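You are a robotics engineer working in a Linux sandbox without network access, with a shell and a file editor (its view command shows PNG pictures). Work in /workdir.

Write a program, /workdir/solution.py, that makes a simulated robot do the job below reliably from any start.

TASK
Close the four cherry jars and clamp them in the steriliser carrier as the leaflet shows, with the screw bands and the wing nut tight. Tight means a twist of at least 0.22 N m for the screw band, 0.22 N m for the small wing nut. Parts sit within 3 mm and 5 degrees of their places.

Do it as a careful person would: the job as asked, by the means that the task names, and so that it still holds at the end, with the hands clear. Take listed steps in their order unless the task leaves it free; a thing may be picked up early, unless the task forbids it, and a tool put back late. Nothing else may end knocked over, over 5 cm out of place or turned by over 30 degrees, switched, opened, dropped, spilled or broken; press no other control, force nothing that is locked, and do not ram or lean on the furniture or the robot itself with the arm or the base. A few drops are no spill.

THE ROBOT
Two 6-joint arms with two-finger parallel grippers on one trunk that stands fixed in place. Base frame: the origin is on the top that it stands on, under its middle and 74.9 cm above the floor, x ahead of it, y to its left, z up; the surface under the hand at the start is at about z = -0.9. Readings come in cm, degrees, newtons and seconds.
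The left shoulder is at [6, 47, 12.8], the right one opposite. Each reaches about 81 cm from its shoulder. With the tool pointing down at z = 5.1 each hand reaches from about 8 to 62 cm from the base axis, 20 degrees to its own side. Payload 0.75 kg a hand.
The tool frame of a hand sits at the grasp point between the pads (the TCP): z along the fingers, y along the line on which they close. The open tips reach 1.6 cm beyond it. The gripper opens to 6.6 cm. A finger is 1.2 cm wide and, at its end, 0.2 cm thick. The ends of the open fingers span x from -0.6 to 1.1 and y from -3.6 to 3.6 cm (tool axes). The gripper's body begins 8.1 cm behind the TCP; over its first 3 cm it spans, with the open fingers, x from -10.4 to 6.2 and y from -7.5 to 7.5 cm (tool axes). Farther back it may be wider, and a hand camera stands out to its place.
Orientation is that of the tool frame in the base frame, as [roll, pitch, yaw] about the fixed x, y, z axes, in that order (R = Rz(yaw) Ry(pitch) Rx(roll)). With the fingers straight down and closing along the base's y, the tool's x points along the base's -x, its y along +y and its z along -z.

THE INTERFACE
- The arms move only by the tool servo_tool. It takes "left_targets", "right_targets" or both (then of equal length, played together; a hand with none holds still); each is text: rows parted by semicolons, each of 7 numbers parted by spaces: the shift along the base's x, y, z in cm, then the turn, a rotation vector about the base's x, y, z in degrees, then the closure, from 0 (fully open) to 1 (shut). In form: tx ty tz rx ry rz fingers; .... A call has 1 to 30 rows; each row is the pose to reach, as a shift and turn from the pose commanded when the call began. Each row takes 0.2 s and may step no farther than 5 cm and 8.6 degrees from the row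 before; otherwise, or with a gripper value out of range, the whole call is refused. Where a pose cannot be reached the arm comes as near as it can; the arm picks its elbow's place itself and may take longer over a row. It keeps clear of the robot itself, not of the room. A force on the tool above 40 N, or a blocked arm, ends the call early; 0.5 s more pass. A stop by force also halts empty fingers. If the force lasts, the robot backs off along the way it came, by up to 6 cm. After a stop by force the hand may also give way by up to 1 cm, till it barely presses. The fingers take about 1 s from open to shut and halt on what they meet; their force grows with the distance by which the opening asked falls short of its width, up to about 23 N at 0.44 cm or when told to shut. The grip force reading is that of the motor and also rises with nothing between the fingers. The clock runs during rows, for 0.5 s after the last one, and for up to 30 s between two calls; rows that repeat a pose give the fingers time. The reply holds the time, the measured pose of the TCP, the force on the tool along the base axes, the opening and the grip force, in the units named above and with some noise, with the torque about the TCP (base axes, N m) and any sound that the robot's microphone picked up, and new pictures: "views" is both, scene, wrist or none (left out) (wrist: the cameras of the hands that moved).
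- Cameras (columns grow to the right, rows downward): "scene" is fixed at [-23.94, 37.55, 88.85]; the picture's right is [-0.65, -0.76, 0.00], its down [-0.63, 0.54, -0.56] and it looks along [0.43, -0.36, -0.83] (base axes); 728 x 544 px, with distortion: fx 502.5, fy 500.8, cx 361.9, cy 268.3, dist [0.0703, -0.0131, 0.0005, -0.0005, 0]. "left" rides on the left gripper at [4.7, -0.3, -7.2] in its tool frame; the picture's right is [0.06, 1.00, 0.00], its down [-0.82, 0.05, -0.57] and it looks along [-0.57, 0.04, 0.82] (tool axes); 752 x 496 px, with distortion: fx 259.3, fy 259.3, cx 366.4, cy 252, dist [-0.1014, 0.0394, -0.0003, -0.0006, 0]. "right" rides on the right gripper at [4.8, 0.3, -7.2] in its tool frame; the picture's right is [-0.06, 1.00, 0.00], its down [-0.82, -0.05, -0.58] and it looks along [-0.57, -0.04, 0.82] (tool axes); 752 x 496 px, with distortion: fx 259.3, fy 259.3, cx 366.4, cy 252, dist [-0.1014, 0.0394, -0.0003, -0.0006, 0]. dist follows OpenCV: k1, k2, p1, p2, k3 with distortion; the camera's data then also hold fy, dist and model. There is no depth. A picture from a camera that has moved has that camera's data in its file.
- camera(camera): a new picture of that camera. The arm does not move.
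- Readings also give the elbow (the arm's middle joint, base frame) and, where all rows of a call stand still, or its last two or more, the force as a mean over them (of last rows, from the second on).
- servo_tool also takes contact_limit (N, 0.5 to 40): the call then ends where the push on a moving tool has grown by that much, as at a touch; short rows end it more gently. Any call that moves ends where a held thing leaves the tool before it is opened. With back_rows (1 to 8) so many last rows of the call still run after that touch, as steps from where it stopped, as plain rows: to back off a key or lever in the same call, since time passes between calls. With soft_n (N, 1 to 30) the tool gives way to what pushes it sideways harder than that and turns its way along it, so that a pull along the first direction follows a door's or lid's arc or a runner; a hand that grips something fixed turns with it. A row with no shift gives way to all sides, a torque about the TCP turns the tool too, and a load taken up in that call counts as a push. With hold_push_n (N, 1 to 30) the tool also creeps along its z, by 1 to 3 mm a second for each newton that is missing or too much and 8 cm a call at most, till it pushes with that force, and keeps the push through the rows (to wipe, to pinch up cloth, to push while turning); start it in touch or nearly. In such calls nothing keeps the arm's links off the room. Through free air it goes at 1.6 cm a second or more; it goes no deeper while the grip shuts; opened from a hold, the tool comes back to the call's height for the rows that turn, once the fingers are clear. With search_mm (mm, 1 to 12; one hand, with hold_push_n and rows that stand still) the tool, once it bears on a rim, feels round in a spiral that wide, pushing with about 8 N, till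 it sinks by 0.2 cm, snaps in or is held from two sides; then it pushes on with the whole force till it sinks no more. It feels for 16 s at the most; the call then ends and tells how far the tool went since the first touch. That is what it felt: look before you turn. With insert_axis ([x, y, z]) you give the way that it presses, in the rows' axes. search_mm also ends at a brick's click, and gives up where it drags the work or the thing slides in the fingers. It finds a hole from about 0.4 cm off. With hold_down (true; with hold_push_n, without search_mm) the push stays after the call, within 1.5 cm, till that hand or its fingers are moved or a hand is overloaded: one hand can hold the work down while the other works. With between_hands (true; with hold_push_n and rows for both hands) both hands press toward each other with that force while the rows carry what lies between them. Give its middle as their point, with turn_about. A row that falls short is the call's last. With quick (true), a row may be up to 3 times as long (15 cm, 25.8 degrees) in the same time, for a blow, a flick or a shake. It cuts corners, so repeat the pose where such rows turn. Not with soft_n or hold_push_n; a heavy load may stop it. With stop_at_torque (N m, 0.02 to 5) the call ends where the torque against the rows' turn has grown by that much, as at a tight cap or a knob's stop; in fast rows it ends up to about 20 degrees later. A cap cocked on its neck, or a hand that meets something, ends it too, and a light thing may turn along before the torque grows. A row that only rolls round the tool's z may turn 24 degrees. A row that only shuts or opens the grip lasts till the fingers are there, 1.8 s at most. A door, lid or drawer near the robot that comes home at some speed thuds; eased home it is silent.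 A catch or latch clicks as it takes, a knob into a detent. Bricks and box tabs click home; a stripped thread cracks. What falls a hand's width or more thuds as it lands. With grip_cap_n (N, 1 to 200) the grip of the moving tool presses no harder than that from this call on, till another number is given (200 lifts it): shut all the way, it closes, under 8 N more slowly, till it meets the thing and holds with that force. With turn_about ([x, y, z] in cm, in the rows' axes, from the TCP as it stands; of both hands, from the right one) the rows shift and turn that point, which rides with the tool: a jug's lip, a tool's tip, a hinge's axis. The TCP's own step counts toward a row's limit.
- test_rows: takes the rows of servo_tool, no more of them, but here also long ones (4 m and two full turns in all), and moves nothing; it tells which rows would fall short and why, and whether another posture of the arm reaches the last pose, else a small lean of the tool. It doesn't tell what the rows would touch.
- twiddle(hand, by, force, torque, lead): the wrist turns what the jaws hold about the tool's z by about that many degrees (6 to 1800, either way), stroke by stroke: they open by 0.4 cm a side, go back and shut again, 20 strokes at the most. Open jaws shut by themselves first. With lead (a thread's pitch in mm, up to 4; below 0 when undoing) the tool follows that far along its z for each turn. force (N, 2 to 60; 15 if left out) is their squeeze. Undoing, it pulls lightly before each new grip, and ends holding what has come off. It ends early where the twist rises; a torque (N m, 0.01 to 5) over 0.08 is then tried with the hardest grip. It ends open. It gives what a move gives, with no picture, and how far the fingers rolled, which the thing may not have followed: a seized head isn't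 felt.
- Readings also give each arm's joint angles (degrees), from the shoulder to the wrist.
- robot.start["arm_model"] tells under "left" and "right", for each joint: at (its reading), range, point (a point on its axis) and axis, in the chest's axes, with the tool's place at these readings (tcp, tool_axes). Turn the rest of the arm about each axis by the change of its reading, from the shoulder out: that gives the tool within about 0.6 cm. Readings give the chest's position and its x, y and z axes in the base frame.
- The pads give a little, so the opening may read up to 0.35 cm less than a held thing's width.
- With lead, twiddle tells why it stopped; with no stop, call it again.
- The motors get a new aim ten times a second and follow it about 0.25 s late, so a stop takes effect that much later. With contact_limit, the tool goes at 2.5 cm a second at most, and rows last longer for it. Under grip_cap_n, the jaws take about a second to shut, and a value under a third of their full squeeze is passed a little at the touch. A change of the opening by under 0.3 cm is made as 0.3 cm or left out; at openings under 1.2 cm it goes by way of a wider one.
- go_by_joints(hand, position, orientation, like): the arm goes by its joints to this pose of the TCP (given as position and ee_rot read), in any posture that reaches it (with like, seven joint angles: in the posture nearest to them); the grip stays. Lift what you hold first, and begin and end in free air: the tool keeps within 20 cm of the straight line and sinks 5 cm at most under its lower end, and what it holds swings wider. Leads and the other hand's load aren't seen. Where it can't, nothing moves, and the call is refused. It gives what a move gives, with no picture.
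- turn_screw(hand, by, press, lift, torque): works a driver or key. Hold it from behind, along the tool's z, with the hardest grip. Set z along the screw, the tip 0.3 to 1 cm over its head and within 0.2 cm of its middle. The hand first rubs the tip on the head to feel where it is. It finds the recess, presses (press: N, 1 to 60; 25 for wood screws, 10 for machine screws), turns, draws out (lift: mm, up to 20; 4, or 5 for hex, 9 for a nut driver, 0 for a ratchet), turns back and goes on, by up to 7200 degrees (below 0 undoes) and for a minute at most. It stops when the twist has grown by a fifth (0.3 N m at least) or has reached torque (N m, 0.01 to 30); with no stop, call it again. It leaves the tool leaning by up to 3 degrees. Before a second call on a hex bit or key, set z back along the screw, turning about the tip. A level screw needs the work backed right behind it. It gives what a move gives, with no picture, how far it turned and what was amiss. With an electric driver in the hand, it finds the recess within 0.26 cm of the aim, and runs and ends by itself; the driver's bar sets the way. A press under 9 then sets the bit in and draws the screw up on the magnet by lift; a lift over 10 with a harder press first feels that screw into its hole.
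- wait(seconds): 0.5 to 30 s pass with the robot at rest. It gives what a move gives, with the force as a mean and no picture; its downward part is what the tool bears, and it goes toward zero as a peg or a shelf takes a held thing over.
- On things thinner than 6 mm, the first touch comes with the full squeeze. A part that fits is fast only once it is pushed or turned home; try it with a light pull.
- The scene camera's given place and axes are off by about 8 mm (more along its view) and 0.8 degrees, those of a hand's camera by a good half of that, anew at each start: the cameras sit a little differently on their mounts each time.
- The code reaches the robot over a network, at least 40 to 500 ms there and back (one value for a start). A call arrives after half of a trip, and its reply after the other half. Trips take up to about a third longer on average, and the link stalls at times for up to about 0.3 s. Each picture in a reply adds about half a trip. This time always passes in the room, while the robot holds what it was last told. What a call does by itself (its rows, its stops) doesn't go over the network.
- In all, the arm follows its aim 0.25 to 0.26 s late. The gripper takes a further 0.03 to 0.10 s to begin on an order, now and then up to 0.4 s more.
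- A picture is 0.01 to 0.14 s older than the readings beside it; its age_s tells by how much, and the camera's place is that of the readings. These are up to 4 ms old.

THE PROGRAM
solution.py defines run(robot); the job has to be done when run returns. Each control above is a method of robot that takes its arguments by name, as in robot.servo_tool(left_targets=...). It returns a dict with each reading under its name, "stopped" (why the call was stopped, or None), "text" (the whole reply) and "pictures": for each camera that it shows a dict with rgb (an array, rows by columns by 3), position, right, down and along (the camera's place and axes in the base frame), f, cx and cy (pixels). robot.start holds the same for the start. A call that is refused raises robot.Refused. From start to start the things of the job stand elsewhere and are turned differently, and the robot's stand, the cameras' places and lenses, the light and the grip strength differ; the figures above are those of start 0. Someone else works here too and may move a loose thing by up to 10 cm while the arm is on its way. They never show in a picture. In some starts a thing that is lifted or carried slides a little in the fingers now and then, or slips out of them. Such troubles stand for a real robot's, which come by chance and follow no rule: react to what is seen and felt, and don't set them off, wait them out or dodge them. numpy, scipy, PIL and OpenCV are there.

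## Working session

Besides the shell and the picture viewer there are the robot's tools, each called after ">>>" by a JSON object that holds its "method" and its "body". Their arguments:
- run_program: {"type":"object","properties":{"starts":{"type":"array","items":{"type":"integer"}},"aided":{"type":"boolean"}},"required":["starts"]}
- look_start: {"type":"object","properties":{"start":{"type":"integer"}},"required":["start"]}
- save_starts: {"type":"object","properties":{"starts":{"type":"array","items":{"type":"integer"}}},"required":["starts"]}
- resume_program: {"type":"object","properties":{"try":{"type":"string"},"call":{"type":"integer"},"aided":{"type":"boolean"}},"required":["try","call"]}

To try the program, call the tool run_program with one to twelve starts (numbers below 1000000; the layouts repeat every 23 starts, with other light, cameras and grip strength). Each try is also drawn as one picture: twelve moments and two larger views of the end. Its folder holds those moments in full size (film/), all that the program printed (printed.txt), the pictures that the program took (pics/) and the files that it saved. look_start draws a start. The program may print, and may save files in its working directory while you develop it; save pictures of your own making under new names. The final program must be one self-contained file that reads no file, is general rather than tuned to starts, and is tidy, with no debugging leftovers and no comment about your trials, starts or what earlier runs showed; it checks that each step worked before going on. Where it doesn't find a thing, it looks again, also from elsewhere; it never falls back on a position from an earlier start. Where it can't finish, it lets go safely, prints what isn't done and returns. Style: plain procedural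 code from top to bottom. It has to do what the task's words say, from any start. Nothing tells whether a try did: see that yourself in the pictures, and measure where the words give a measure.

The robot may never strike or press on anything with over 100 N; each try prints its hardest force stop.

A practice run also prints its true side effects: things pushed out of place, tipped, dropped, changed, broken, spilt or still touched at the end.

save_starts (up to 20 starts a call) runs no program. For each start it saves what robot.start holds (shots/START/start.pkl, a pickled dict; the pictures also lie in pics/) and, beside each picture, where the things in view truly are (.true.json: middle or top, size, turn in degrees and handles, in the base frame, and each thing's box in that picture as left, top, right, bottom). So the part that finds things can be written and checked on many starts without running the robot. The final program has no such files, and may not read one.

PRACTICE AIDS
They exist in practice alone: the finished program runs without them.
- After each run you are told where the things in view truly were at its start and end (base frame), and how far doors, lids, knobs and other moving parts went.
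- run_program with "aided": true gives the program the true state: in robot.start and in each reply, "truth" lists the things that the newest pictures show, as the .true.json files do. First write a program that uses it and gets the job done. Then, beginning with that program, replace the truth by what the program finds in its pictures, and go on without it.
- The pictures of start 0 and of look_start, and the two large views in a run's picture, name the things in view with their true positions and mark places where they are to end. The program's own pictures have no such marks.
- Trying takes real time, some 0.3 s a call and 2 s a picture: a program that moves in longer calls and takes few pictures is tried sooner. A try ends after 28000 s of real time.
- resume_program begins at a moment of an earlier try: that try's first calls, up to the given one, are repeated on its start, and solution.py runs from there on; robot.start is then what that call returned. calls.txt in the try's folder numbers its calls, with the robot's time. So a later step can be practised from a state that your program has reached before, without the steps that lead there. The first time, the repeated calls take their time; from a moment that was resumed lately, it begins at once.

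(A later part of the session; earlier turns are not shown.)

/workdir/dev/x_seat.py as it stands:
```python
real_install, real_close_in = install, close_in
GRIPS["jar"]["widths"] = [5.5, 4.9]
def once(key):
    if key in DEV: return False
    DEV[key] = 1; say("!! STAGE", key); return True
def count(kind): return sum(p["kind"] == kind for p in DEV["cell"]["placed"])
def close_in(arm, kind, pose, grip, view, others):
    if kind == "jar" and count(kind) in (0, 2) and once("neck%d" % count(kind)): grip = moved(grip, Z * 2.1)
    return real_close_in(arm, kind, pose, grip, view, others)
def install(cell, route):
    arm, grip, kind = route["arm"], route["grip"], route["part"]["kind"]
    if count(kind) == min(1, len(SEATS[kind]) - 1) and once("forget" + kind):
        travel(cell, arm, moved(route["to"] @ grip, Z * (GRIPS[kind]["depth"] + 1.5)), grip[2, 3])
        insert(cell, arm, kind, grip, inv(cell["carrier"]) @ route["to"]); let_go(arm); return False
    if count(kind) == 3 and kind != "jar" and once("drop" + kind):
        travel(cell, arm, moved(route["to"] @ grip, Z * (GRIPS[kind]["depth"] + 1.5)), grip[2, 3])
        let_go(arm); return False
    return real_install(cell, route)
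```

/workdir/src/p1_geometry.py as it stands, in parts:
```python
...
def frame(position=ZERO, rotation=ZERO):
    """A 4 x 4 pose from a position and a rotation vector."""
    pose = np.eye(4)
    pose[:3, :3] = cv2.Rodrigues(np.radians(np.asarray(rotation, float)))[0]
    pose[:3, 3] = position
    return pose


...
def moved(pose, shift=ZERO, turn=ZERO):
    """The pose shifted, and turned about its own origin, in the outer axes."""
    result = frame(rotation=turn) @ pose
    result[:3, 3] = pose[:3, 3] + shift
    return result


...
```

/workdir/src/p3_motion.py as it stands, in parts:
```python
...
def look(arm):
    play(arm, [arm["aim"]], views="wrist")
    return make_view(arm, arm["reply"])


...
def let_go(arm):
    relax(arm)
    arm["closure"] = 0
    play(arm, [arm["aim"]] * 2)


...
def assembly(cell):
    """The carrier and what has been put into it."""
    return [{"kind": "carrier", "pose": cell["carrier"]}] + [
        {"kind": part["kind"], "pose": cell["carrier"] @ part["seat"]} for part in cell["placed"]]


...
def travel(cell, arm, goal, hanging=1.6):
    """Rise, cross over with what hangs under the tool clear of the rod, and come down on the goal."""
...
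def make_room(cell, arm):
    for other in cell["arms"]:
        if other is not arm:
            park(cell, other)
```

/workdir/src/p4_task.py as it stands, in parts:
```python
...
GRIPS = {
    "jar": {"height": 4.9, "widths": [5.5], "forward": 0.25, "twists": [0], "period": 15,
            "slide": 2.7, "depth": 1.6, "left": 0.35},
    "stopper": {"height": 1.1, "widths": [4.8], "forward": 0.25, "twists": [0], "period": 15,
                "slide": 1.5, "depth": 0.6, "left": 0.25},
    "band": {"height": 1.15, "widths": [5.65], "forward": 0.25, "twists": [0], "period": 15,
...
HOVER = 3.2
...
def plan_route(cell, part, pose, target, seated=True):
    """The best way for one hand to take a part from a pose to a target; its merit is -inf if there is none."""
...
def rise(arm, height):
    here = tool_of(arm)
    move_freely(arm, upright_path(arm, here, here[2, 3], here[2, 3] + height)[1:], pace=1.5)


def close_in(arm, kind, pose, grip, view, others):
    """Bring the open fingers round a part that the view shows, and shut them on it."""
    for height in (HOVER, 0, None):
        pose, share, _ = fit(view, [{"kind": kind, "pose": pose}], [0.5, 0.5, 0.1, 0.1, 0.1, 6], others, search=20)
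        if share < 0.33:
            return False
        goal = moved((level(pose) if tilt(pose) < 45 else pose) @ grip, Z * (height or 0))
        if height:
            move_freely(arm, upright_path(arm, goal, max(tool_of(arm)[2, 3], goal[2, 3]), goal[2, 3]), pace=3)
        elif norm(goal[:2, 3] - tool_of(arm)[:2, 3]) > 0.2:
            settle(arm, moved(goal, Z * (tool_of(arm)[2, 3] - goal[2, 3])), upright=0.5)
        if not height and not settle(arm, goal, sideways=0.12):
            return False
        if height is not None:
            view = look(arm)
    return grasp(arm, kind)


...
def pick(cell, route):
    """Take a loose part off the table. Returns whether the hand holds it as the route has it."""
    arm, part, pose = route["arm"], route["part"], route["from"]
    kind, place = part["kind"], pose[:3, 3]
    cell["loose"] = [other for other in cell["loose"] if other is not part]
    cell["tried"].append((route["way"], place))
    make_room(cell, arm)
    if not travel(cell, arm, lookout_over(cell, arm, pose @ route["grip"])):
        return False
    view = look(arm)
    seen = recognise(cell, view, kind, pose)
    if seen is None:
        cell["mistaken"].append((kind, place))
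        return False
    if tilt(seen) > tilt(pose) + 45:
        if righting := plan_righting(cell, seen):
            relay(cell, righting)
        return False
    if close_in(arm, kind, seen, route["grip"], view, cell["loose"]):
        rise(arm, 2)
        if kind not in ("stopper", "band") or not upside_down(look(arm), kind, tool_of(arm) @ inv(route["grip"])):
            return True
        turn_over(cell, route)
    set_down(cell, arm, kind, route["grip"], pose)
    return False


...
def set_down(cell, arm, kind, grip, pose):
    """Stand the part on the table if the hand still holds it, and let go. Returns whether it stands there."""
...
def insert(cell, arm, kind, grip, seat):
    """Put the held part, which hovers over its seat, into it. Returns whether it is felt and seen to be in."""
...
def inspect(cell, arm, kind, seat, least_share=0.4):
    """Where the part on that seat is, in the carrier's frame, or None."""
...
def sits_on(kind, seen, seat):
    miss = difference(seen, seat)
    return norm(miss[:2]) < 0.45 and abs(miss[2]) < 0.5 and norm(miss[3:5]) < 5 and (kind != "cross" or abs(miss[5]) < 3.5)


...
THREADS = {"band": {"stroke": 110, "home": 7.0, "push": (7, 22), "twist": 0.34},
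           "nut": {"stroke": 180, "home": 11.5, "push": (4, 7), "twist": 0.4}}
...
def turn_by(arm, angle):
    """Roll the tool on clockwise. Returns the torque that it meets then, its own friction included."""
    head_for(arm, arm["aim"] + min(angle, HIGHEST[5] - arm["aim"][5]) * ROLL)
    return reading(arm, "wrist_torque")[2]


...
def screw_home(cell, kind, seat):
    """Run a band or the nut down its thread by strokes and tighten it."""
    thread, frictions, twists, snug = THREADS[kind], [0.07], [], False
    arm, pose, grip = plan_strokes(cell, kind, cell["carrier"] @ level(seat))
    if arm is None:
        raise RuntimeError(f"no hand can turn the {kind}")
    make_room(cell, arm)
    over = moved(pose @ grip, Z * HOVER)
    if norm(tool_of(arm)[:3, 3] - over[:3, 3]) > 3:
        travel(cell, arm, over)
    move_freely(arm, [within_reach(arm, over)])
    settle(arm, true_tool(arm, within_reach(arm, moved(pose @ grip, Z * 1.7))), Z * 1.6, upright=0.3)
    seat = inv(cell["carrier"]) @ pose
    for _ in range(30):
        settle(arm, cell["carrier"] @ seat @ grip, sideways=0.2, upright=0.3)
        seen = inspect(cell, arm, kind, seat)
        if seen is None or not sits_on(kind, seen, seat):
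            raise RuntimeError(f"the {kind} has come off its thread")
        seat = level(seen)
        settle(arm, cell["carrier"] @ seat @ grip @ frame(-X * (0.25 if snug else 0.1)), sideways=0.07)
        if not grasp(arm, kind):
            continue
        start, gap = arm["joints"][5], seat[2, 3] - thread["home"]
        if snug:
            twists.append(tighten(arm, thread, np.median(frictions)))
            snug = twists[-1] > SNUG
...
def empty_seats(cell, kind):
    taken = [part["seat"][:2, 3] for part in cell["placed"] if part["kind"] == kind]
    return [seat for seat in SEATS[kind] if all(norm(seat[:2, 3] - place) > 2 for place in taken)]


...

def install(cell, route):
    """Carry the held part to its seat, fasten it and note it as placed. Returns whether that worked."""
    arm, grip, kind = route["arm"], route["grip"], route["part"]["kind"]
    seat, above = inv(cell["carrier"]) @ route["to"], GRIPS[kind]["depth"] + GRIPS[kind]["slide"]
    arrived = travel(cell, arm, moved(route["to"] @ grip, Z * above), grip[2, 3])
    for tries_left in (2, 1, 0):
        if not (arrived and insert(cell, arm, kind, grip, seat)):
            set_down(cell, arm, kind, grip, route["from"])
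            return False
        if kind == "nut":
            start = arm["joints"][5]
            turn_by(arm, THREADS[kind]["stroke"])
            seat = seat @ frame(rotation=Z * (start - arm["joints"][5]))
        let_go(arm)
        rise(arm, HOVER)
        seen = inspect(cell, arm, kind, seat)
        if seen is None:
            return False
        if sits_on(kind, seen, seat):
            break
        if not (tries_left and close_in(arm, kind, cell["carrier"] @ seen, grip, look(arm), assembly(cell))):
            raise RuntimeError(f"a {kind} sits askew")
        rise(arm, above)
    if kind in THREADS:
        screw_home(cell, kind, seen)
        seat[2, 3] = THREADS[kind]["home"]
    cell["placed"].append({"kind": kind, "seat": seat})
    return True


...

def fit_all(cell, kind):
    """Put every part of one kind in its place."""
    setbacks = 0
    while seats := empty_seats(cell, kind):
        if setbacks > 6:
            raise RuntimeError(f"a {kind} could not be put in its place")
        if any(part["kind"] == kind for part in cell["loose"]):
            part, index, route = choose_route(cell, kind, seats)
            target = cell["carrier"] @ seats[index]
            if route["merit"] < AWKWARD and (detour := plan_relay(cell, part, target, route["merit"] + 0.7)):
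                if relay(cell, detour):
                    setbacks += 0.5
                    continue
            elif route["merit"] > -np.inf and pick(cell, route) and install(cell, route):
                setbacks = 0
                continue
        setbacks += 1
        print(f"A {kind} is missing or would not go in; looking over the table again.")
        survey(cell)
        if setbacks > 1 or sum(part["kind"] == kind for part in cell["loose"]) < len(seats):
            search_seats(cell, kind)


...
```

```bash
cd /workdir; grep -n 'STAGE\|blocked\|limit\|left the tool' runs/042_start39/trace.txt | cut -c1-220; n=$(grep -n 'blocked' runs/042_start39/trace.txt | head -1 | cut -d: -f1); sed -n "$((n-32)),$((n+8))p" runs/042_start39/trace.txt | cut -c1-200
```

```text
1208:872 t1234 !! STAGE forgetnut
1310:956 t1404   . r insert>dab>settle 2 [28.31 -3.28 15.06] tl [-0.2 -1.4] q5 -92.4 F [-1.1, -3.1, -4.0] Tz -0.03 w 1.59 24.0 stopped in row 2 (right hand): the arm was blocked; the commanded pose is now the measured on
1311:956 t1404 !! insert>dab>settle stopped in row 2 (right hand): the arm was blocked; the commanded pose is now the measured one {}
1327:968 t1419   . r insert>dab>settle 2 [28.26 -3.6  18.65] tl [1.8 1.1] q5 -93.0 F [0.5, 0.2, -1.4] Tz 0.06 w 0.0 19.3 stopped in row 2 (right hand): the held thing left the tool; the commanded pose is now the measured
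1328:968 t1419 !! insert>dab>settle stopped in row 2 (right hand): the held thing left the tool; the commanded pose is now the measured one {}
1396:1022 t1544   . r insert>dab>settle 2 [28.65 -3.41 14.18] tl [-0.9 -1.2] q5 -92.7 F [-0.8, -2.8, -0.4] Tz -0.07 w 1.6 23.7 stopped in row 2 (right hand): the force on the tool passed its limit at 40 N (the readings a
1397:1022 t1544 !! insert>dab>settle stopped in row 2 (right hand): the force on the tool passed its limit at 40 N (the readings are from after the stop); the commanded pose is now the measured one {}
933 t1363   . l survey>scan>look 1 [35.51 12.18 28.53] tl [ 17.9 -14.7] q5 31.6 F [-3.3, 4.2, -3.7] Tz -0.08 w 6.6 0.0  
934 t1365   . l survey>scan>travel 6 [42.14 29.96 30.15] tl [10.9 -3.2] q5 46.7 F [-1.7, 0.4, -4.2] Tz 0.07 w 6.6 0.0  
935 t1366   . l survey>scan>look 1 [42.12 29.93 30.17] tl [10.9 -3.3] q5 46.7 F [-0.8, 1.2, -3.5] Tz 0.03 w 6.6 0.0  
936 t1368   . l survey>scan>travel 6 [28.26 41.98 31.13] tl [ 1.  -0.1] q5 90.2 F [3.5, -1.9, 2.6] Tz 0.08 w 6.6 0.0  
937 t1369   . l survey>scan>look 1 [28.26 41.98 31.13] tl [ 0.9 -0. ] q5 90.2 F [3.1, -2.1, 3.8] Tz 0.09 w 6.6 0.0  
937 t1369 PARTS cpu 7.0 [('leaflet', 63.4, 4.0), ('nut', 17.2, 46.4)]
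938 t1379   . r search_seats>travel 12 [28.82 -3.97 17.77] tl [0. 0.] q5 -91.9 F [-3.2, -7.3, -2.4] Tz -0.08 w 6.6 0.1  
939 t1380   . r search_seats>inspect>look 1 [28.82 -3.97 17.78] tl [0. 0.] q5 -91.9 F [-4.0, -7.5, -2.2] Tz -0.08 w 6.6 0.0  
939 t1380  fit search_seats>inspect>find_assembly carrier [28.78 -3.39 -0.64] yaw 85 d [ 0.01 -0.03  0.    0.13  0.07 -0.07] share 0.70 TRUE [28.3, -3.3] -0.5 yaw -94.0 tilt 0
939 t1380  fit search_seats>inspect nut [28.74 -3.31 11.51] yaw -110 d [-0.06  0.11 -0.05 -0.48 -0.55 74.6 ] share 0.89 TRUE [28.3, -3.3] 11.8 yaw -110.0 tilt 0
939 t1380 INSPECT nut (array([ 0.1 ,  0.06, 12.15]), array([ 0.1 ,  0.06, -0.05, -0.42,  0.54, 74.6 ]))
940 t1382   . r search_seats>look 1 [28.82 -3.97 17.78] tl [0. 0.] q5 -91.9 F [-3.7, -7.3, -1.7] Tz -0.07 w 6.6 0.1  
940 t1382  fit search_seats>close_in nut [28.73 -3.31 11.49] yaw -110 d [ 0.01 -0.03 -0.02 -0.   -0.    0.11] share 0.90 TRUE [28.3, -3.3] 11.8 yaw -110.0 tilt 0
941 t1384   . r search_seats>close_in 11 [28.72 -3.28 17.78] tl [-0.1  0.4] q5 -166.2 F [1.8, 4.5, 2.4] Tz -0.06 w 6.6 0.1  
942 t1385   . r search_seats>close_in>look 1 [28.72 -3.28 17.78] tl [-0.1  0.4] q5 -166.2 F [3.1, 4.7, 2.1] Tz -0.05 w 6.6 0.1  
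942 t1385  fit search_seats>close_in nut [28.74 -3.41 11.49] yaw -110 d [ 0.01 -0.11  0.   -0.   -0.01 -0.04] share 0.88 TRUE [28.3, -3.3] 11.8 yaw -110.0 tilt 0
943 t1386   . r search_seats>close_in>settle 2 [28.59 -3.51 17.79] tl [-0.5 -0.2] q5 -166.5 F [-2.0, -2.3, -1.5] Tz -0.03 w 6.6 0.1  
944 t1388   . r search_seats>close_in>settle 4 [28.77 -3.38 14.19] tl [0.1 0. ] q5 -166.8 F [0.4, 1.2, 2.2] Tz -0.07 w 6.6 0.1  
945 t1389   . r search_seats>close_in>settle 2 [28.64 -3.55 14.13] tl [-0.2 -0.5] q5 -166.9 F [0.4, 1.5, 0.6] Tz -0.01 w 6.6 0.0  
946 t1390   . r search_seats>close_in>look 1 [28.6  -3.53 14.13] tl [-0.3 -0.4] q5 -166.9 F [1.5, 2.8, 0.6] Tz 0.02 w 6.6 0.0  
946 t1390  fit search_seats>close_in nut [28.71 -3.43 11.5 ] yaw -110 d [-0.03 -0.02  0.    0.    0.   -0.65] share 0.89 TRUE [28.3, -3.3] 11.8 yaw -110.0 tilt 0
947 t1391   . r search_seats>close_in>settle 2 [28.63 -3.55 14.06] tl [-0.1 -0.4] q5 -166.0 F [4.8, 7.1, 0.6] Tz 0.09 w 6.6 0.0  
948 t1392   . r search_seats>close_in>settle 2 [28.59 -3.54 14.33] tl [0. 0.] q5 -166.0 F [3.0, 7.1, -0.1] Tz 0.01 w 6.6 0.1  
949 t1394   . r close_in>grasp>shut 1 [28.59 -3.58 14.23] tl [0. 0.] q5 -166.0 F [4.3, 6.3, 1.0] Tz -0.02 w 1.59 24.2  
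950 t1395   . r close_in>grasp>shut 2 [28.59 -3.58 14.23] tl [0. 0.] q5 -166.0 F [3.0, 6.6, 2.2] Tz 0.0 w 1.59 23.8  
951 t1398   . r search_seats>travel 11 [28.32 -3.28 15.04] tl [-0.6 -1.2] q5 -92.5 F [2.1, 7.6, 1.1] Tz 0.12 w 1.59 23.4  
952 t1399   . r insert>look_at_held>look 1 [28.32 -3.28 15.04] tl [-0.6 -1.2] q5 -92.4 F [2.8, 6.9, 0.6] Tz 0.1 w 1.59 24.2  
952 t1399  fit insert>look_at_held>in_hand nut [28.75 -3.53 11.61] yaw 179 d [ 0.32 -0.14 -0.64  0.44  0.5   2.22] share 0.92 TRUE [28.3, -3.5] 11.7 yaw 179.0 tilt 0
952 t1399  fit insert>look_at_held>find_assembly carrier [28.79 -3.57 -0.63] yaw 85 d [ 0.01 -0.18  0.01  0.09  0.04 -0.62] share 0.66 TRUE [28.3, -3.5] -0.5 yaw -95.0 tilt 0
953 t1400   . r insert>dab>settle 3 [28.31 -3.28 15.05] tl [-0.1 -1.4] q5 -92.4 F [4.4, 7.5, -15.1] Tz 0.0 w 1.59 24.2  
954 t1401   . r insert>dab>settle 2 [28.3  -3.28 15.04] tl [ 0.  -1.5] q5 -92.4 F [8.3, 18.2, -13.3] Tz 0.08 w 1.59 24.1  
955 t1402   . r insert>dab>settle 2 [28.31 -3.28 15.04] tl [-0.2 -1.4] q5 -92.4 F [13.6, 27.6, -12.0] Tz 0.06 w 1.59 24.3  
956 t1404   . r insert>dab>settle 2 [28.31 -3.28 15.06] tl [-0.2 -1.4] q5 -92.4 F [-1.1, -3.1, -4.0] Tz -0.03 w 1.59 24.0 stopped in row 2 (right hand): the arm was blocked; the commanded pose is now 
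956 t1404 !! insert>dab>settle stopped in row 2 (right hand): the arm was blocked; the commanded pose is now the measured one {}
956 t1404 !! settle failed search_seats>insert>dab
957 t1406   . r search_seats>insert>dab 5 [28.29 -3.27 15.03] tl [ 0.7 -1.7] q5 -92.4 F [-1.9, 0.6, 12.7] Tz -0.04 w 1.59 24.0  
958 t1407   . r search_seats>insert>dab 2 [28.29 -3.27 15.03] tl [ 0.7 -1.7] q5 -92.2 F [-4.9, -8.1, 0.9] Tz 0.16 w 1.59 24.3  
959 t1408   . r search_seats>insert>dab 4 [28.29 -3.28 15.02] tl [ 0.7 -1.4] q5 -92.5 F [0.8, 2.7, 12.4] Tz -0.13 w 1.59 24.1  
960 t1409   . r search_seats>insert>dab 2 [28.29 -3.27 15.03] tl [ 0.6 -1.5] q5 -92.4 F [-4.5, -6.9, 1.0] Tz 0.09 w 1.59 23.7  
961 t1411   . r search_seats>insert>dab 4 [28.29 -3.28 15.03] tl [ 0.6 -1.5] q5 -92.4 F [-2.0, 1.2, 10.7] Tz -0.02 w 1.59 24.2  
962 t1412   . r search_seats>insert>dab 2 [28.3  -3.27 15.03] tl [ 0.5 -1.6] q5 -92.3 F [-2.8, -3.7, 3.1] Tz 0.07 w 1.59 24.3  
```

```bash
cd /workdir; n=$(grep -n 'passed its\|force on the' runs/042_start39/trace.txt | head -1 | cut -d: -f1); sed -n "$((n-24)),$((n+16))p" runs/042_start39/trace.txt | cut -c1-200
```

```text
1005 t1525  fit search_seats>inspect>find_assembly carrier [28.79 -3.55 -0.66] yaw 85 d [-0.01  0.02 -0.02  0.15  0.03  0.14] share 0.69 TRUE [28.3, -3.5] -0.5 yaw -95.0 tilt 0
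1005 t1525  fit search_seats>inspect nut [28.73 -3.46 11.42] yaw 179 d [-0.06  0.13 -0.12 -0.01 -0.29  3.86] share 0.92 TRUE [28.3, -3.5] 11.7 yaw 179.0 tilt 0
1005 t1525 INSPECT nut (array([ 0.12,  0.08, 12.08]), array([ 0.12,  0.08, -0.12, -0.28, -0.02,  3.86]))
1006 t1526   . r search_seats>look 1 [28.61 -3.87 17.74] tl [-0.3 -0.4] q5 -90.8 F [-0.9, -2.8, -1.1] Tz -0.08 w 6.58 0.0  
1006 t1526  fit search_seats>close_in nut [28.72 -3.46 11.4 ] yaw 179 d [-0.   -0.03 -0.04  0.   -0.    0.03] share 0.92 TRUE [28.3, -3.5] 11.7 yaw 179.0 tilt 0
1007 t1528   . r search_seats>close_in 2 [28.73 -3.59 17.79] tl [0.1 0.4] q5 -94.9 F [-1.7, -4.9, -0.6] Tz -0.07 w 6.58 0.1  
1008 t1528   . r search_seats>close_in>look 1 [28.73 -3.59 17.79] tl [0.1 0.4] q5 -94.9 F [-1.8, -4.5, -0.7] Tz -0.03 w 6.58 0.2  
1008 t1528  fit search_seats>close_in nut [28.68 -3.44 11.39] yaw 179 d [-0.04  0.01 -0.   -0.    0.    0.33] share 0.89 TRUE [28.3, -3.5] 11.7 yaw 179.0 tilt 0
1009 t1530   . r search_seats>close_in>settle 2 [28.56 -3.32 17.77] tl [-0.4  1.1] q5 -95.0 F [-0.4, 0.0, -0.6] Tz 0.02 w 6.58 0.0  
1010 t1531   . r search_seats>close_in>settle 2 [28.68 -3.51 17.54] tl [-0.4 -0.2] q5 -95.9 F [-3.5, -7.5, -3.4] Tz -0.1 w 6.58 0.1  
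1011 t1532   . r search_seats>close_in>settle 2 [28.59 -3.4  17.58] tl [-0.8  0. ] q5 -96.0 F [-2.8, -4.6, -2.4] Tz 0.02 w 6.58 0.0  
1012 t1533   . r search_seats>close_in>settle 4 [28.64 -3.06 14.3 ] tl [0.3 0.5] q5 -95.5 F [1.3, 1.0, 2.6] Tz 0.04 w 6.58 0.0  
1013 t1534   . r search_seats>close_in>settle 2 [28.4  -3.39 14.12] tl [-0.2 -0.1] q5 -95.3 F [3.1, 5.9, 0.8] Tz 0.06 w 6.58 0.1  
1014 t1535   . r search_seats>close_in>look 1 [28.39 -3.47 14.13] tl [-0.2 -0.3] q5 -95.3 F [1.1, 3.2, -0.2] Tz 0.07 w 6.58 0.1  
1014 t1535  fit search_seats>close_in nut [28.71 -3.48 11.48] yaw 179 d [ 0.03 -0.04  0.08 -0.01  0.   -0.43] share 0.95 TRUE [28.3, -3.5] 11.7 yaw 179.0 tilt 0
1015 t1536   . r search_seats>close_in>settle 2 [28.57 -3.5  14.14] tl [ 0.3 -0.3] q5 -95.0 F [-1.9, -5.1, -2.1] Tz 0.06 w 6.58 0.0  
1016 t1537   . r close_in>grasp>shut 1 [28.58 -3.47 14.14] tl [ 0.3 -0.2] q5 -95.0 F [-1.5, -1.5, -1.2] Tz 0.02 w 1.77 0.0  
1017 t1538   . r close_in>grasp>shut 2 [28.59 -3.46 14.14] tl [ 0.3 -0.2] q5 -95.0 F [-0.9, -1.7, 0.4] Tz 0.0 w 1.59 24.5  
1018 t1540   . r search_seats>travel 2 [28.64 -3.4  14.17] tl [-0.5 -1.4] q5 -91.7 F [-1.2, -3.7, -15.1] Tz 0.17 w 1.6 23.9  
1019 t1540   . r insert>look_at_held>look 1 [28.64 -3.41 14.17] tl [-0.5 -1.4] q5 -91.7 F [-1.2, -3.3, -15.3] Tz 0.13 w 1.6 24.8  
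1019 t1540  fit insert>look_at_held>in_hand nut [28.71 -3.5  11.5 ] yaw 176 d [-0.04  0.02  0.13  0.02 -0.01  0.81] share 0.98 TRUE [28.3, -3.5] 11.7 yaw 177.0 tilt 0
1019 t1540  fit insert>look_at_held>find_assembly carrier [28.83 -3.56 -0.61] yaw 85 d [ 0.04 -0.    0.03  0.08  0.02 -0.1 ] share 0.65 TRUE [28.3, -3.5] -0.5 yaw -95.0 tilt 0
1020 t1542   . r insert>dab>settle 3 [28.64 -3.41 14.17] tl [-0.9 -1.2] q5 -91.9 F [6.2, 17.2, -12.1] Tz -0.11 w 1.6 23.5  
1021 t1543   . r insert>dab>settle 2 [28.64 -3.41 14.17] tl [-0.9 -1.2] q5 -92.7 F [12.9, 29.6, -8.7] Tz -0.13 w 1.6 23.8  
1022 t1544   . r insert>dab>settle 2 [28.65 -3.41 14.18] tl [-0.9 -1.2] q5 -92.7 F [-0.8, -2.8, -0.4] Tz -0.07 w 1.6 23.7 stopped in row 2 (right hand): the force on the tool passed its limit at 40 N 
1022 t1544 !! insert>dab>settle stopped in row 2 (right hand): the force on the tool passed its limit at 40 N (the readings are from after the stop); the commanded pose is now the measured one {}
1022 t1544 !! settle failed search_seats>insert>dab
1023 t1546   . r search_seats>insert>dab 6 [28.63 -3.4  14.17] tl [ 0.1 -1.5] q5 -92.6 F [-2.5, -0.3, 14.1] Tz 0.05 w 1.6 23.7  
1023 t1546 DAB True
1024 t1548   . r search_seats>insert>lower 4 [28.63 -3.4  14.17] tl [ 0.1 -1.4] q5 -92.6 F [1.5, 1.4, 16.4] Tz -0.02 w 1.6 23.7  
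1024 t1548 LOWER -0.09
1025 t1548   . r insert>look_at_held>look 1 [28.63 -3.4  14.17] tl [ 0.1 -1.4] q5 -92.6 F [0.8, 3.0, 16.9] Tz -0.03 w 1.6 24.6  
1025 t1548  fit insert>look_at_held>in_hand nut [28.73 -3.5  11.51] yaw 177 d [ 0.01 -0.    0.01  0.15  0.28 -0.27] share 0.98 TRUE [28.3, -3.5] 11.7 yaw 178.0 tilt 0
1025 t1548  fit insert>look_at_held>find_assembly carrier [28.82 -3.56 -0.62] yaw 85 d [-0.01  0.    0.03  0.1   0.08  0.01] share 0.66 TRUE [28.3, -3.5] -0.5 yaw -95.0 tilt 0
1025 t1548 INSERT True
1026 t1554   . r search_seats>turn_by 23 [28.96 -3.57 14.03] tl [ 0.1 -1.7] q5 87.0 F [0.0, -3.2, 12.6] Tz 0.1 w 1.6 23.7  
1027 t1555   . r search_seats>let_go 1 [28.97 -3.57 14.04] tl [ 0.1 -1.7] q5 87.1 F [-2.2, -5.1, -0.2] Tz 0.06 w 1.6 24.1  
1028 t1557   . r search_seats>let_go 2 [28.87 -3.64 13.97] tl [-0.1 -2. ] q5 87.1 F [-1.5, -3.1, -0.2] Tz 0.02 w 6.55 0.1  
1029 t1558   . r search_seats>rise 5 [28.85 -3.72 17.  ] tl [-0.2 -2.2] q5 87.1 F [-0.9, -0.1, -2.5] Tz -0.02 w 6.55 0.1  
1030 t1559   . r search_seats>inspect>look 1 [28.86 -3.72 17.05] tl [-0.2 -2.2] q5 87.1 F [0.4, -0.6, -3.7] Tz -0.06 w 6.55 0.0  
1030 t1559  fit search_seats>inspect>find_assembly carrier [28.79 -3.6  -0.61] yaw 85 d [-0.03 -0.04  0.04  0.14  0.02  0.19] share 0.73 TRUE [28.3, -3.5] -0.5 yaw -95.0 tilt 0
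```

```bash
cd /workdir; cp -r src src_042; python3 - <<'E'
p='src/p4_task.py'; s=open(p).read()
old=s[s.index('def install(cell, route):'):s.index('def fit_all(cell, kind):')]
new='''def fasten(cell, kind, seat, seen):
    """Screw a seated part home if it has a thread, and note it as placed. Returns whether that worked."""
    if kind in THREADS:
        if not screw_home(cell, kind, seen):
            return False
        seat = moved(seat, Z * (THREADS[kind]["home"] - seat[2, 3]))
    cell["placed"].append({"kind": kind, "seat": seat})
    return True


def install(cell, route):
    """Carry the held part to its seat, put it in and fasten it. Returns whether that worked."""
    arm, grip, kind = route["arm"], route["grip"], route["part"]["kind"]
    seat, above = inv(cell["carrier"]) @ route["to"], GRIPS[kind]["depth"] + GRIPS[kind]["slide"]
    arrived = travel(cell, arm, moved(route["to"] @ grip, Z * above), grip[2, 3])
    for tries_left in (2, 1, 0):
        if not (arrived and insert(cell, arm, kind, grip, seat)):
            set_down(cell, arm, kind, grip, route["from"])
            return False
        if kind == "nut":
            start = arm["joints"][5]
            turn_by(arm, THREADS[kind]["stroke"])
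            seat = seat @ frame(rotation=Z * (start - arm["joints"][5]))
        let_go(arm)
        rise(arm, HOVER)
        seen = inspect(cell, arm, kind, seat)
        if seen is None:
            return False
        if sits_on(kind, seen, seat):
            return fasten(cell, kind, seat, seen)
        if not (tries_left and close_in(arm, kind, cell["carrier"] @ seen, grip, look(arm), assembly(cell))):
            break
        rise(arm, above)
    raise RuntimeError(f"a {kind} sits askew")


def search_seats(cell, kind):
    """Look whether a missing part has fallen onto a seat: fasten it there, or install it anew if it lies askew."""
    for seat in empty_seats(cell, kind):
        route = plan_route(cell, {"kind": kind}, cell["carrier"] @ seat, cell["carrier"] @ seat)
        if route["merit"] == -np.inf:
            continue
        arm, grip = route["arm"], route["grip"]
        make_room(cell, arm)
        travel(cell, arm, moved(route["to"] @ grip, Z * (HOVER + GRIPS[kind]["depth"])))
        seat = inv(cell["carrier"]) @ route["to"]
        seen = inspect(cell, arm, kind, seat, least_share=0.63)
        if seen is not None and sits_on(kind, seen, seat):
            fasten(cell, kind, seat, seen)
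        elif seen is not None and close_in(arm, kind, cell["carrier"] @ seen, grip, look(arm), assembly(cell)):
            install(cell, route)


'''
s=s.replace(old,new)
s=s.replace('''    """Run a band or the nut down its thread by strokes and tighten it."""''','''    """Run a band or the nut down its thread by strokes and tighten it. Returns False if it comes off."""''')
s=s.replace('''            raise RuntimeError(f"the {kind} has come off its thread")''','''            return False''')
s=s.replace('''N m.")
            return
''','''N m.")
            return True
''')
open(p,'w').write(s)
E
diff src_042/p4_task.py src/p4_task.py; dev/build.sh clean; cd dev; OMP_NUM_THREADS=1 timeout 550 python3 smoke.py 3 0.0 2>&1 | tail -8; cd ..; dev/build.sh None "$(cat dev/x_seat.py)"
```

```text
499c499
<     """Run a band or the nut down its thread by strokes and tighten it."""
---
>     """Run a band or the nut down its thread by strokes and tighten it. Returns False if it comes off."""
515c515
<             raise RuntimeError(f"the {kind} has come off its thread")
---
>             return False
532c532
<             return
---
>             return True
556a557,566
> def fasten(cell, kind, seat, seen):
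>     """Screw a seated part home if it has a thread, and note it as placed. Returns whether that worked."""
>     if kind in THREADS:
>         if not screw_home(cell, kind, seen):
>             return False
>         seat = moved(seat, Z * (THREADS[kind]["home"] - seat[2, 3]))
>     cell["placed"].append({"kind": kind, "seat": seat})
>     return True
> 
> 
558c568
<     """Carry the held part to its seat, fasten it and note it as placed. Returns whether that worked."""
---
>     """Carry the held part to its seat, put it in and fasten it. Returns whether that worked."""
576c586
<             break
---
>             return fasten(cell, kind, seat, seen)
578c588
<             raise RuntimeError(f"a {kind} sits askew")
---
>             break
580,584c590
<     if kind in THREADS:
<         screw_home(cell, kind, seen)
<         seat[2, 3] = THREADS[kind]["home"]
<     cell["placed"].append({"kind": kind, "seat": seat})
<     return True
---
>     raise RuntimeError(f"a {kind} sits askew")
588c594
<     """Look whether a part that isn't on the table has fallen onto a seat; if so, take it up and install it."""
---
>     """Look whether a missing part has fallen onto a seat: fasten it there, or install it anew if it lies askew."""
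596,597c602,606
<         seen = inspect(cell, arm, kind, inv(cell["carrier"]) @ route["to"], least_share=0.63)
<         if seen is not None and close_in(arm, kind, cell["carrier"] @ seen, grip, look(arm), assembly(cell)):
---
>         seat = inv(cell["carrier"]) @ route["to"]
>         seen = inspect(cell, arm, kind, seat, least_share=0.63)
>         if seen is not None and sits_on(kind, seen, seat):
>             fasten(cell, kind, seat, seen)
>         elif seen is not None and close_in(arm, kind, cell["carrier"] @ seen, grip, look(arm), assembly(cell)):
A band is tight at 0.47 N m.
A band is tight at 0.47 N m.
A band is tight at 0.47 N m.
A band is tight at 0.47 N m.
A nut is tight at 0.43 N m.
Done: the jars are closed and clamped.
541 calls 678.8000000000067
```

```bash
cd /workdir; n=$(grep -n 'STAGE dropband' runs/041_start41/trace.txt | head -1 | cut -d: -f1); sed -n "$n,\$p" runs/041_start41/trace.txt | grep -v 'survey>' | cut -c1-190 | head -50
```

```text
892 t1323 !! STAGE dropband
893 t1326   . l travel 13 [36.32  8.74 12.87] tl [ -5.9 -22.6] q5 76.6 F [0.8, -1.8, 2.2] Tz 0.01 w 5.73 33.0  
894 t1327   . l let_go 1 [36.3   8.63 12.84] tl [ -6.  -22.8] q5 76.9 F [2.7, -3.6, 0.2] Tz 0.01 w 5.73 33.1  
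895 t1328   . l let_go 2 [36.28  8.67 12.73] tl [ -6.  -22.8] q5 76.7 F [4.4, -2.8, 0.8] Tz 0.03 w 6.59 0.2  
896 t1332   . l make_room>park>travel 11 [27.83 41.86 29.1 ] tl [ 0.8 -0.9] q5 42.0 F [3.9, -1.7, 2.5] Tz -0.08 w 6.59 0.1  
920 t1366 PARTS cpu 7.6 [('leaflet', 64.2, 6.2), ('cross', 49.6, 37.2), ('nut', 23.6, 50.0)]
921 t1378   . l search_seats>travel 18 [36.58  9.1  13.41] tl [-0.5  0.5] q5 -76.2 F [1.2, -1.3, 2.3] Tz -0.09 w 6.59 0.0  
922 t1379   . l search_seats>inspect>look 1 [36.57  9.1  13.39] tl [-0.5  0.5] q5 -76.2 F [1.4, -0.6, 1.9] Tz -0.04 w 6.59 0.0  
922 t1379  fit search_seats>inspect>find_assembly carrier [31.62  4.59 -0.69] yaw 89 d [-0.06  0.   -0.05  0.08 -0.02  0.15] share 0.62 TRUE [31.6, 4.6] -0.4 yaw -91.0 tilt 0
922 t1379  fit search_seats>inspect band [36.19  8.52  6.81] yaw 29 d [ 0.27 -0.15 -0.11  0.02  0.18  0.01] share 0.48 TRUE [36.5, 8.4] 5.3 yaw -42.0 tilt 33
923 t1381   . l search_seats>inspect>rise 4 [36.56  9.14 15.12] tl [-0.9  0.8] q5 -76.2 F [-0.1, -0.1, -2.4] Tz -0.03 w 6.59 0.1  
924 t1382   . l search_seats>inspect>look 1 [36.56  9.14 15.15] tl [-0.9  0.8] q5 -76.2 F [-0.3, 0.8, -2.7] Tz -0.05 w 6.59 0.0  
924 t1382  fit search_seats>inspect>find_assembly carrier [31.67  4.62 -0.65] yaw 89 d [ 0.04  0.03 -0.    0.09 -0.01  0.  ] share 0.63 TRUE [31.6, 4.6] -0.4 yaw -91.0 tilt 0
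924 t1382  fit search_seats>inspect band [36.24  8.54  6.84] yaw 29 d [ 0.27 -0.16 -0.12  0.4   0.08  0.01] share 0.47 TRUE [36.5, 8.4] 5.3 yaw -42.0 tilt 33
925 t1383   . l search_seats>inspect>rise 3 [36.48  9.2  17.08] tl [-0.9  0.9] q5 -76.2 F [0.3, -0.3, -3.0] Tz -0.03 w 6.59 0.1  
926 t1384   . l search_seats>inspect>look 1 [36.48  9.2  17.08] tl [-0.9  0.9] q5 -76.2 F [0.3, -0.5, -3.0] Tz 0.02 w 6.59 0.0  
926 t1384  fit search_seats>inspect>find_assembly carrier [31.65  4.6  -0.64] yaw 88 d [-0.02 -0.02  0.    0.07 -0.06 -0.13] share 0.63 TRUE [31.6, 4.6] -0.4 yaw -91.0 tilt 0
926 t1384  fit search_seats>inspect band [36.23  8.54  6.89] yaw 28 d [ 0.27 -0.14 -0.08  0.14 -0.02  0.  ] share 0.47 TRUE [36.5, 8.4] 5.3 yaw -42.0 tilt 33
926 t1384 INSPECT band None
927 t1387   . l make_room>park>travel 12 [28.   42.03 29.38] tl [ 1.6 -0.2] q5 40.9 F [3.6, -0.9, 2.6] Tz 0.08 w 6.59 0.0  
951 t1422 PARTS cpu 7.5 [('leaflet', 64.2, 7.0), ('cross', 49.6, 37.2), ('nut', 23.6, 50.0)]
952 t1433   . l search_seats>travel 13 [36.24  9.02 13.22] tl [-0.7  0.7] q5 -75.9 F [0.2, -1.0, 1.9] Tz -0.06 w 6.59 0.0  
953 t1434   . l search_seats>inspect>look 1 [36.24  9.03 13.22] tl [-0.7  0.7] q5 -75.9 F [0.5, -0.6, 2.2] Tz 0.02 w 6.59 0.1  
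953 t1434  fit search_seats>inspect>find_assembly carrier [31.62  4.64 -0.73] yaw 89 d [-0.03  0.04 -0.09  0.11  0.02  0.07] share 0.60 TRUE [31.6, 4.6] -0.4 yaw -91.0 tilt 0
953 t1434  fit search_seats>inspect band [36.36  8.51  6.69] yaw 28 d [ 0.43 -0.21 -0.19  0.34  0.03 -0.02] share 0.45 TRUE [36.5, 8.4] 5.3 yaw -42.0 tilt 33
954 t1435   . l search_seats>inspect>rise 4 [36.16  9.13 14.85] tl [-1.2  1.1] q5 -75.9 F [-0.3, -1.0, -2.8] Tz 0.03 w 6.59 0.1  
955 t1436   . l search_seats>inspect>look 1 [36.16  9.13 14.85] tl [-1.2  1.1] q5 -75.9 F [0.1, 0.1, -2.9] Tz 0.03 w 6.59 0.0  
955 t1436  fit search_seats>inspect>find_assembly carrier [31.64  4.59 -0.61] yaw 89 d [ 0.01 -0.05  0.03  0.04 -0.    0.06] share 0.62 TRUE [31.6, 4.6] -0.4 yaw -91.0 tilt 0
955 t1436  fit search_seats>inspect band [36.37  8.5   6.82] yaw 29 d [ 0.43 -0.18 -0.17  0.1   0.25  0.01] share 0.44 TRUE [36.5, 8.4] 5.3 yaw -42.0 tilt 33
956 t1437   . l search_seats>inspect>rise 3 [36.08  9.07 16.99] tl [-1.2  0.9] q5 -75.9 F [-0.9, 0.7, -3.2] Tz 0.06 w 6.59 0.0  
957 t1438   . l search_seats>inspect>look 1 [36.08  9.07 16.99] tl [-1.2  0.9] q5 -75.9 F [-0.2, 0.1, -3.2] Tz 0.04 w 6.59 0.0  
957 t1438  fit search_seats>inspect>find_assembly carrier [31.63  4.61 -0.66] yaw 89 d [-0.    0.02 -0.02  0.06 -0.01  0.  ] share 0.61 TRUE [31.6, 4.6] -0.4 yaw -91.0 tilt 0
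957 t1438  fit search_seats>inspect band [36.3   8.51  6.72] yaw 29 d [ 0.37 -0.19 -0.23  0.27  0.11  0.02] share 0.41 TRUE [36.5, 8.4] 5.3 yaw -42.0 tilt 33
957 t1438 INSPECT band None
958 t1441   . l make_room>park>travel 11 [28.01 41.88 29.2 ] tl [ 1.1 -0.2] q5 40.8 F [3.3, -2.8, 2.7] Tz 0.04 w 6.59 0.0  
982 t1476 PARTS cpu 7.7 [('leaflet', 64.2, 6.8), ('cross', 49.6, 37.2), ('nut', 23.6, 50.0)]
983 t1486   . l search_seats>travel 11 [36.36  8.93 13.62] tl [-0.3  0.2] q5 -76.0 F [1.0, 0.0, 3.0] Tz -0.07 w 6.59 0.1  
984 t1487   . l search_seats>inspect>look 1 [36.37  8.93 13.62] tl [-0.3  0.2] q5 -76.0 F [0.8, -0.6, 2.2] Tz -0.1 w 6.59 0.0  
984 t1487  fit search_seats>inspect>find_assembly carrier [31.6   4.62 -0.7 ] yaw 89 d [-0.03  0.01 -0.05  0.09  0.   -0.03] share 0.62 TRUE [31.6, 4.6] -0.4 yaw -91.0 tilt 0
984 t1487  fit search_seats>inspect band [36.36  8.5   6.73] yaw 29 d [ 0.45 -0.2  -0.18  0.63 -0.19 -0.  ] share 0.51 TRUE [36.5, 8.4] 5.3 yaw -42.0 tilt 33
985 t1489   . l search_seats>inspect>rise 4 [36.3   9.05 15.36] tl [-0.7  0.7] q5 -76.0 F [-0.1, -0.5, -2.4] Tz 0.02 w 6.59 0.0  
986 t1490   . l search_seats>inspect>look 1 [36.3   9.05 15.36] tl [-0.7  0.7] q5 -76.0 F [0.2, -0.7, -3.7] Tz 0.04 w 6.59 0.0  
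986 t1490  fit search_seats>inspect>find_assembly carrier [31.64  4.61 -0.68] yaw 88 d [ 0.04 -0.01 -0.04  0.08 -0.09 -0.08] share 0.64 TRUE [31.6, 4.6] -0.4 yaw -91.0 tilt 0
986 t1490  fit search_seats>inspect band [36.44  8.49  6.74] yaw 28 d [ 0.49 -0.2  -0.19  0.26  0.31 -0.01] share 0.51 TRUE [36.5, 8.4] 5.3 yaw -42.0 tilt 33
987 t1491   . l search_seats>inspect>rise 3 [36.3   9.05 17.34] tl [-0.6  0.6] q5 -75.9 F [-1.4, 0.3, -4.0] Tz 0.0 w 6.59 0.1  
988 t1492   . l search_seats>inspect>look 1 [36.3   9.05 17.34] tl [-0.6  0.6] q5 -75.9 F [-1.1, 0.0, -2.9] Tz 0.05 w 6.59 0.0  
988 t1492  fit search_seats>inspect>find_assembly carrier [31.64  4.61 -0.67] yaw 88 d [-0.    0.   -0.02  0.05 -0.08 -0.  ] share 0.66 TRUE [31.6, 4.6] -0.4 yaw -91.0 tilt 0
988 t1492  fit search_seats>inspect band [36.31  8.52  6.69] yaw 28 d [ 0.37 -0.18 -0.25  0.29  0.17  0.01] share 0.50 TRUE [36.5, 8.4] 5.3 yaw -42.0 tilt 33
988 t1492 INSPECT band None
989 t1495   . l make_room>park>travel 11 [27.94 41.96 29.15] tl [ 1.2 -0.2] q5 40.9 F [3.3, -1.9, 3.3] Tz 0.04 w 6.59 0.1  
```

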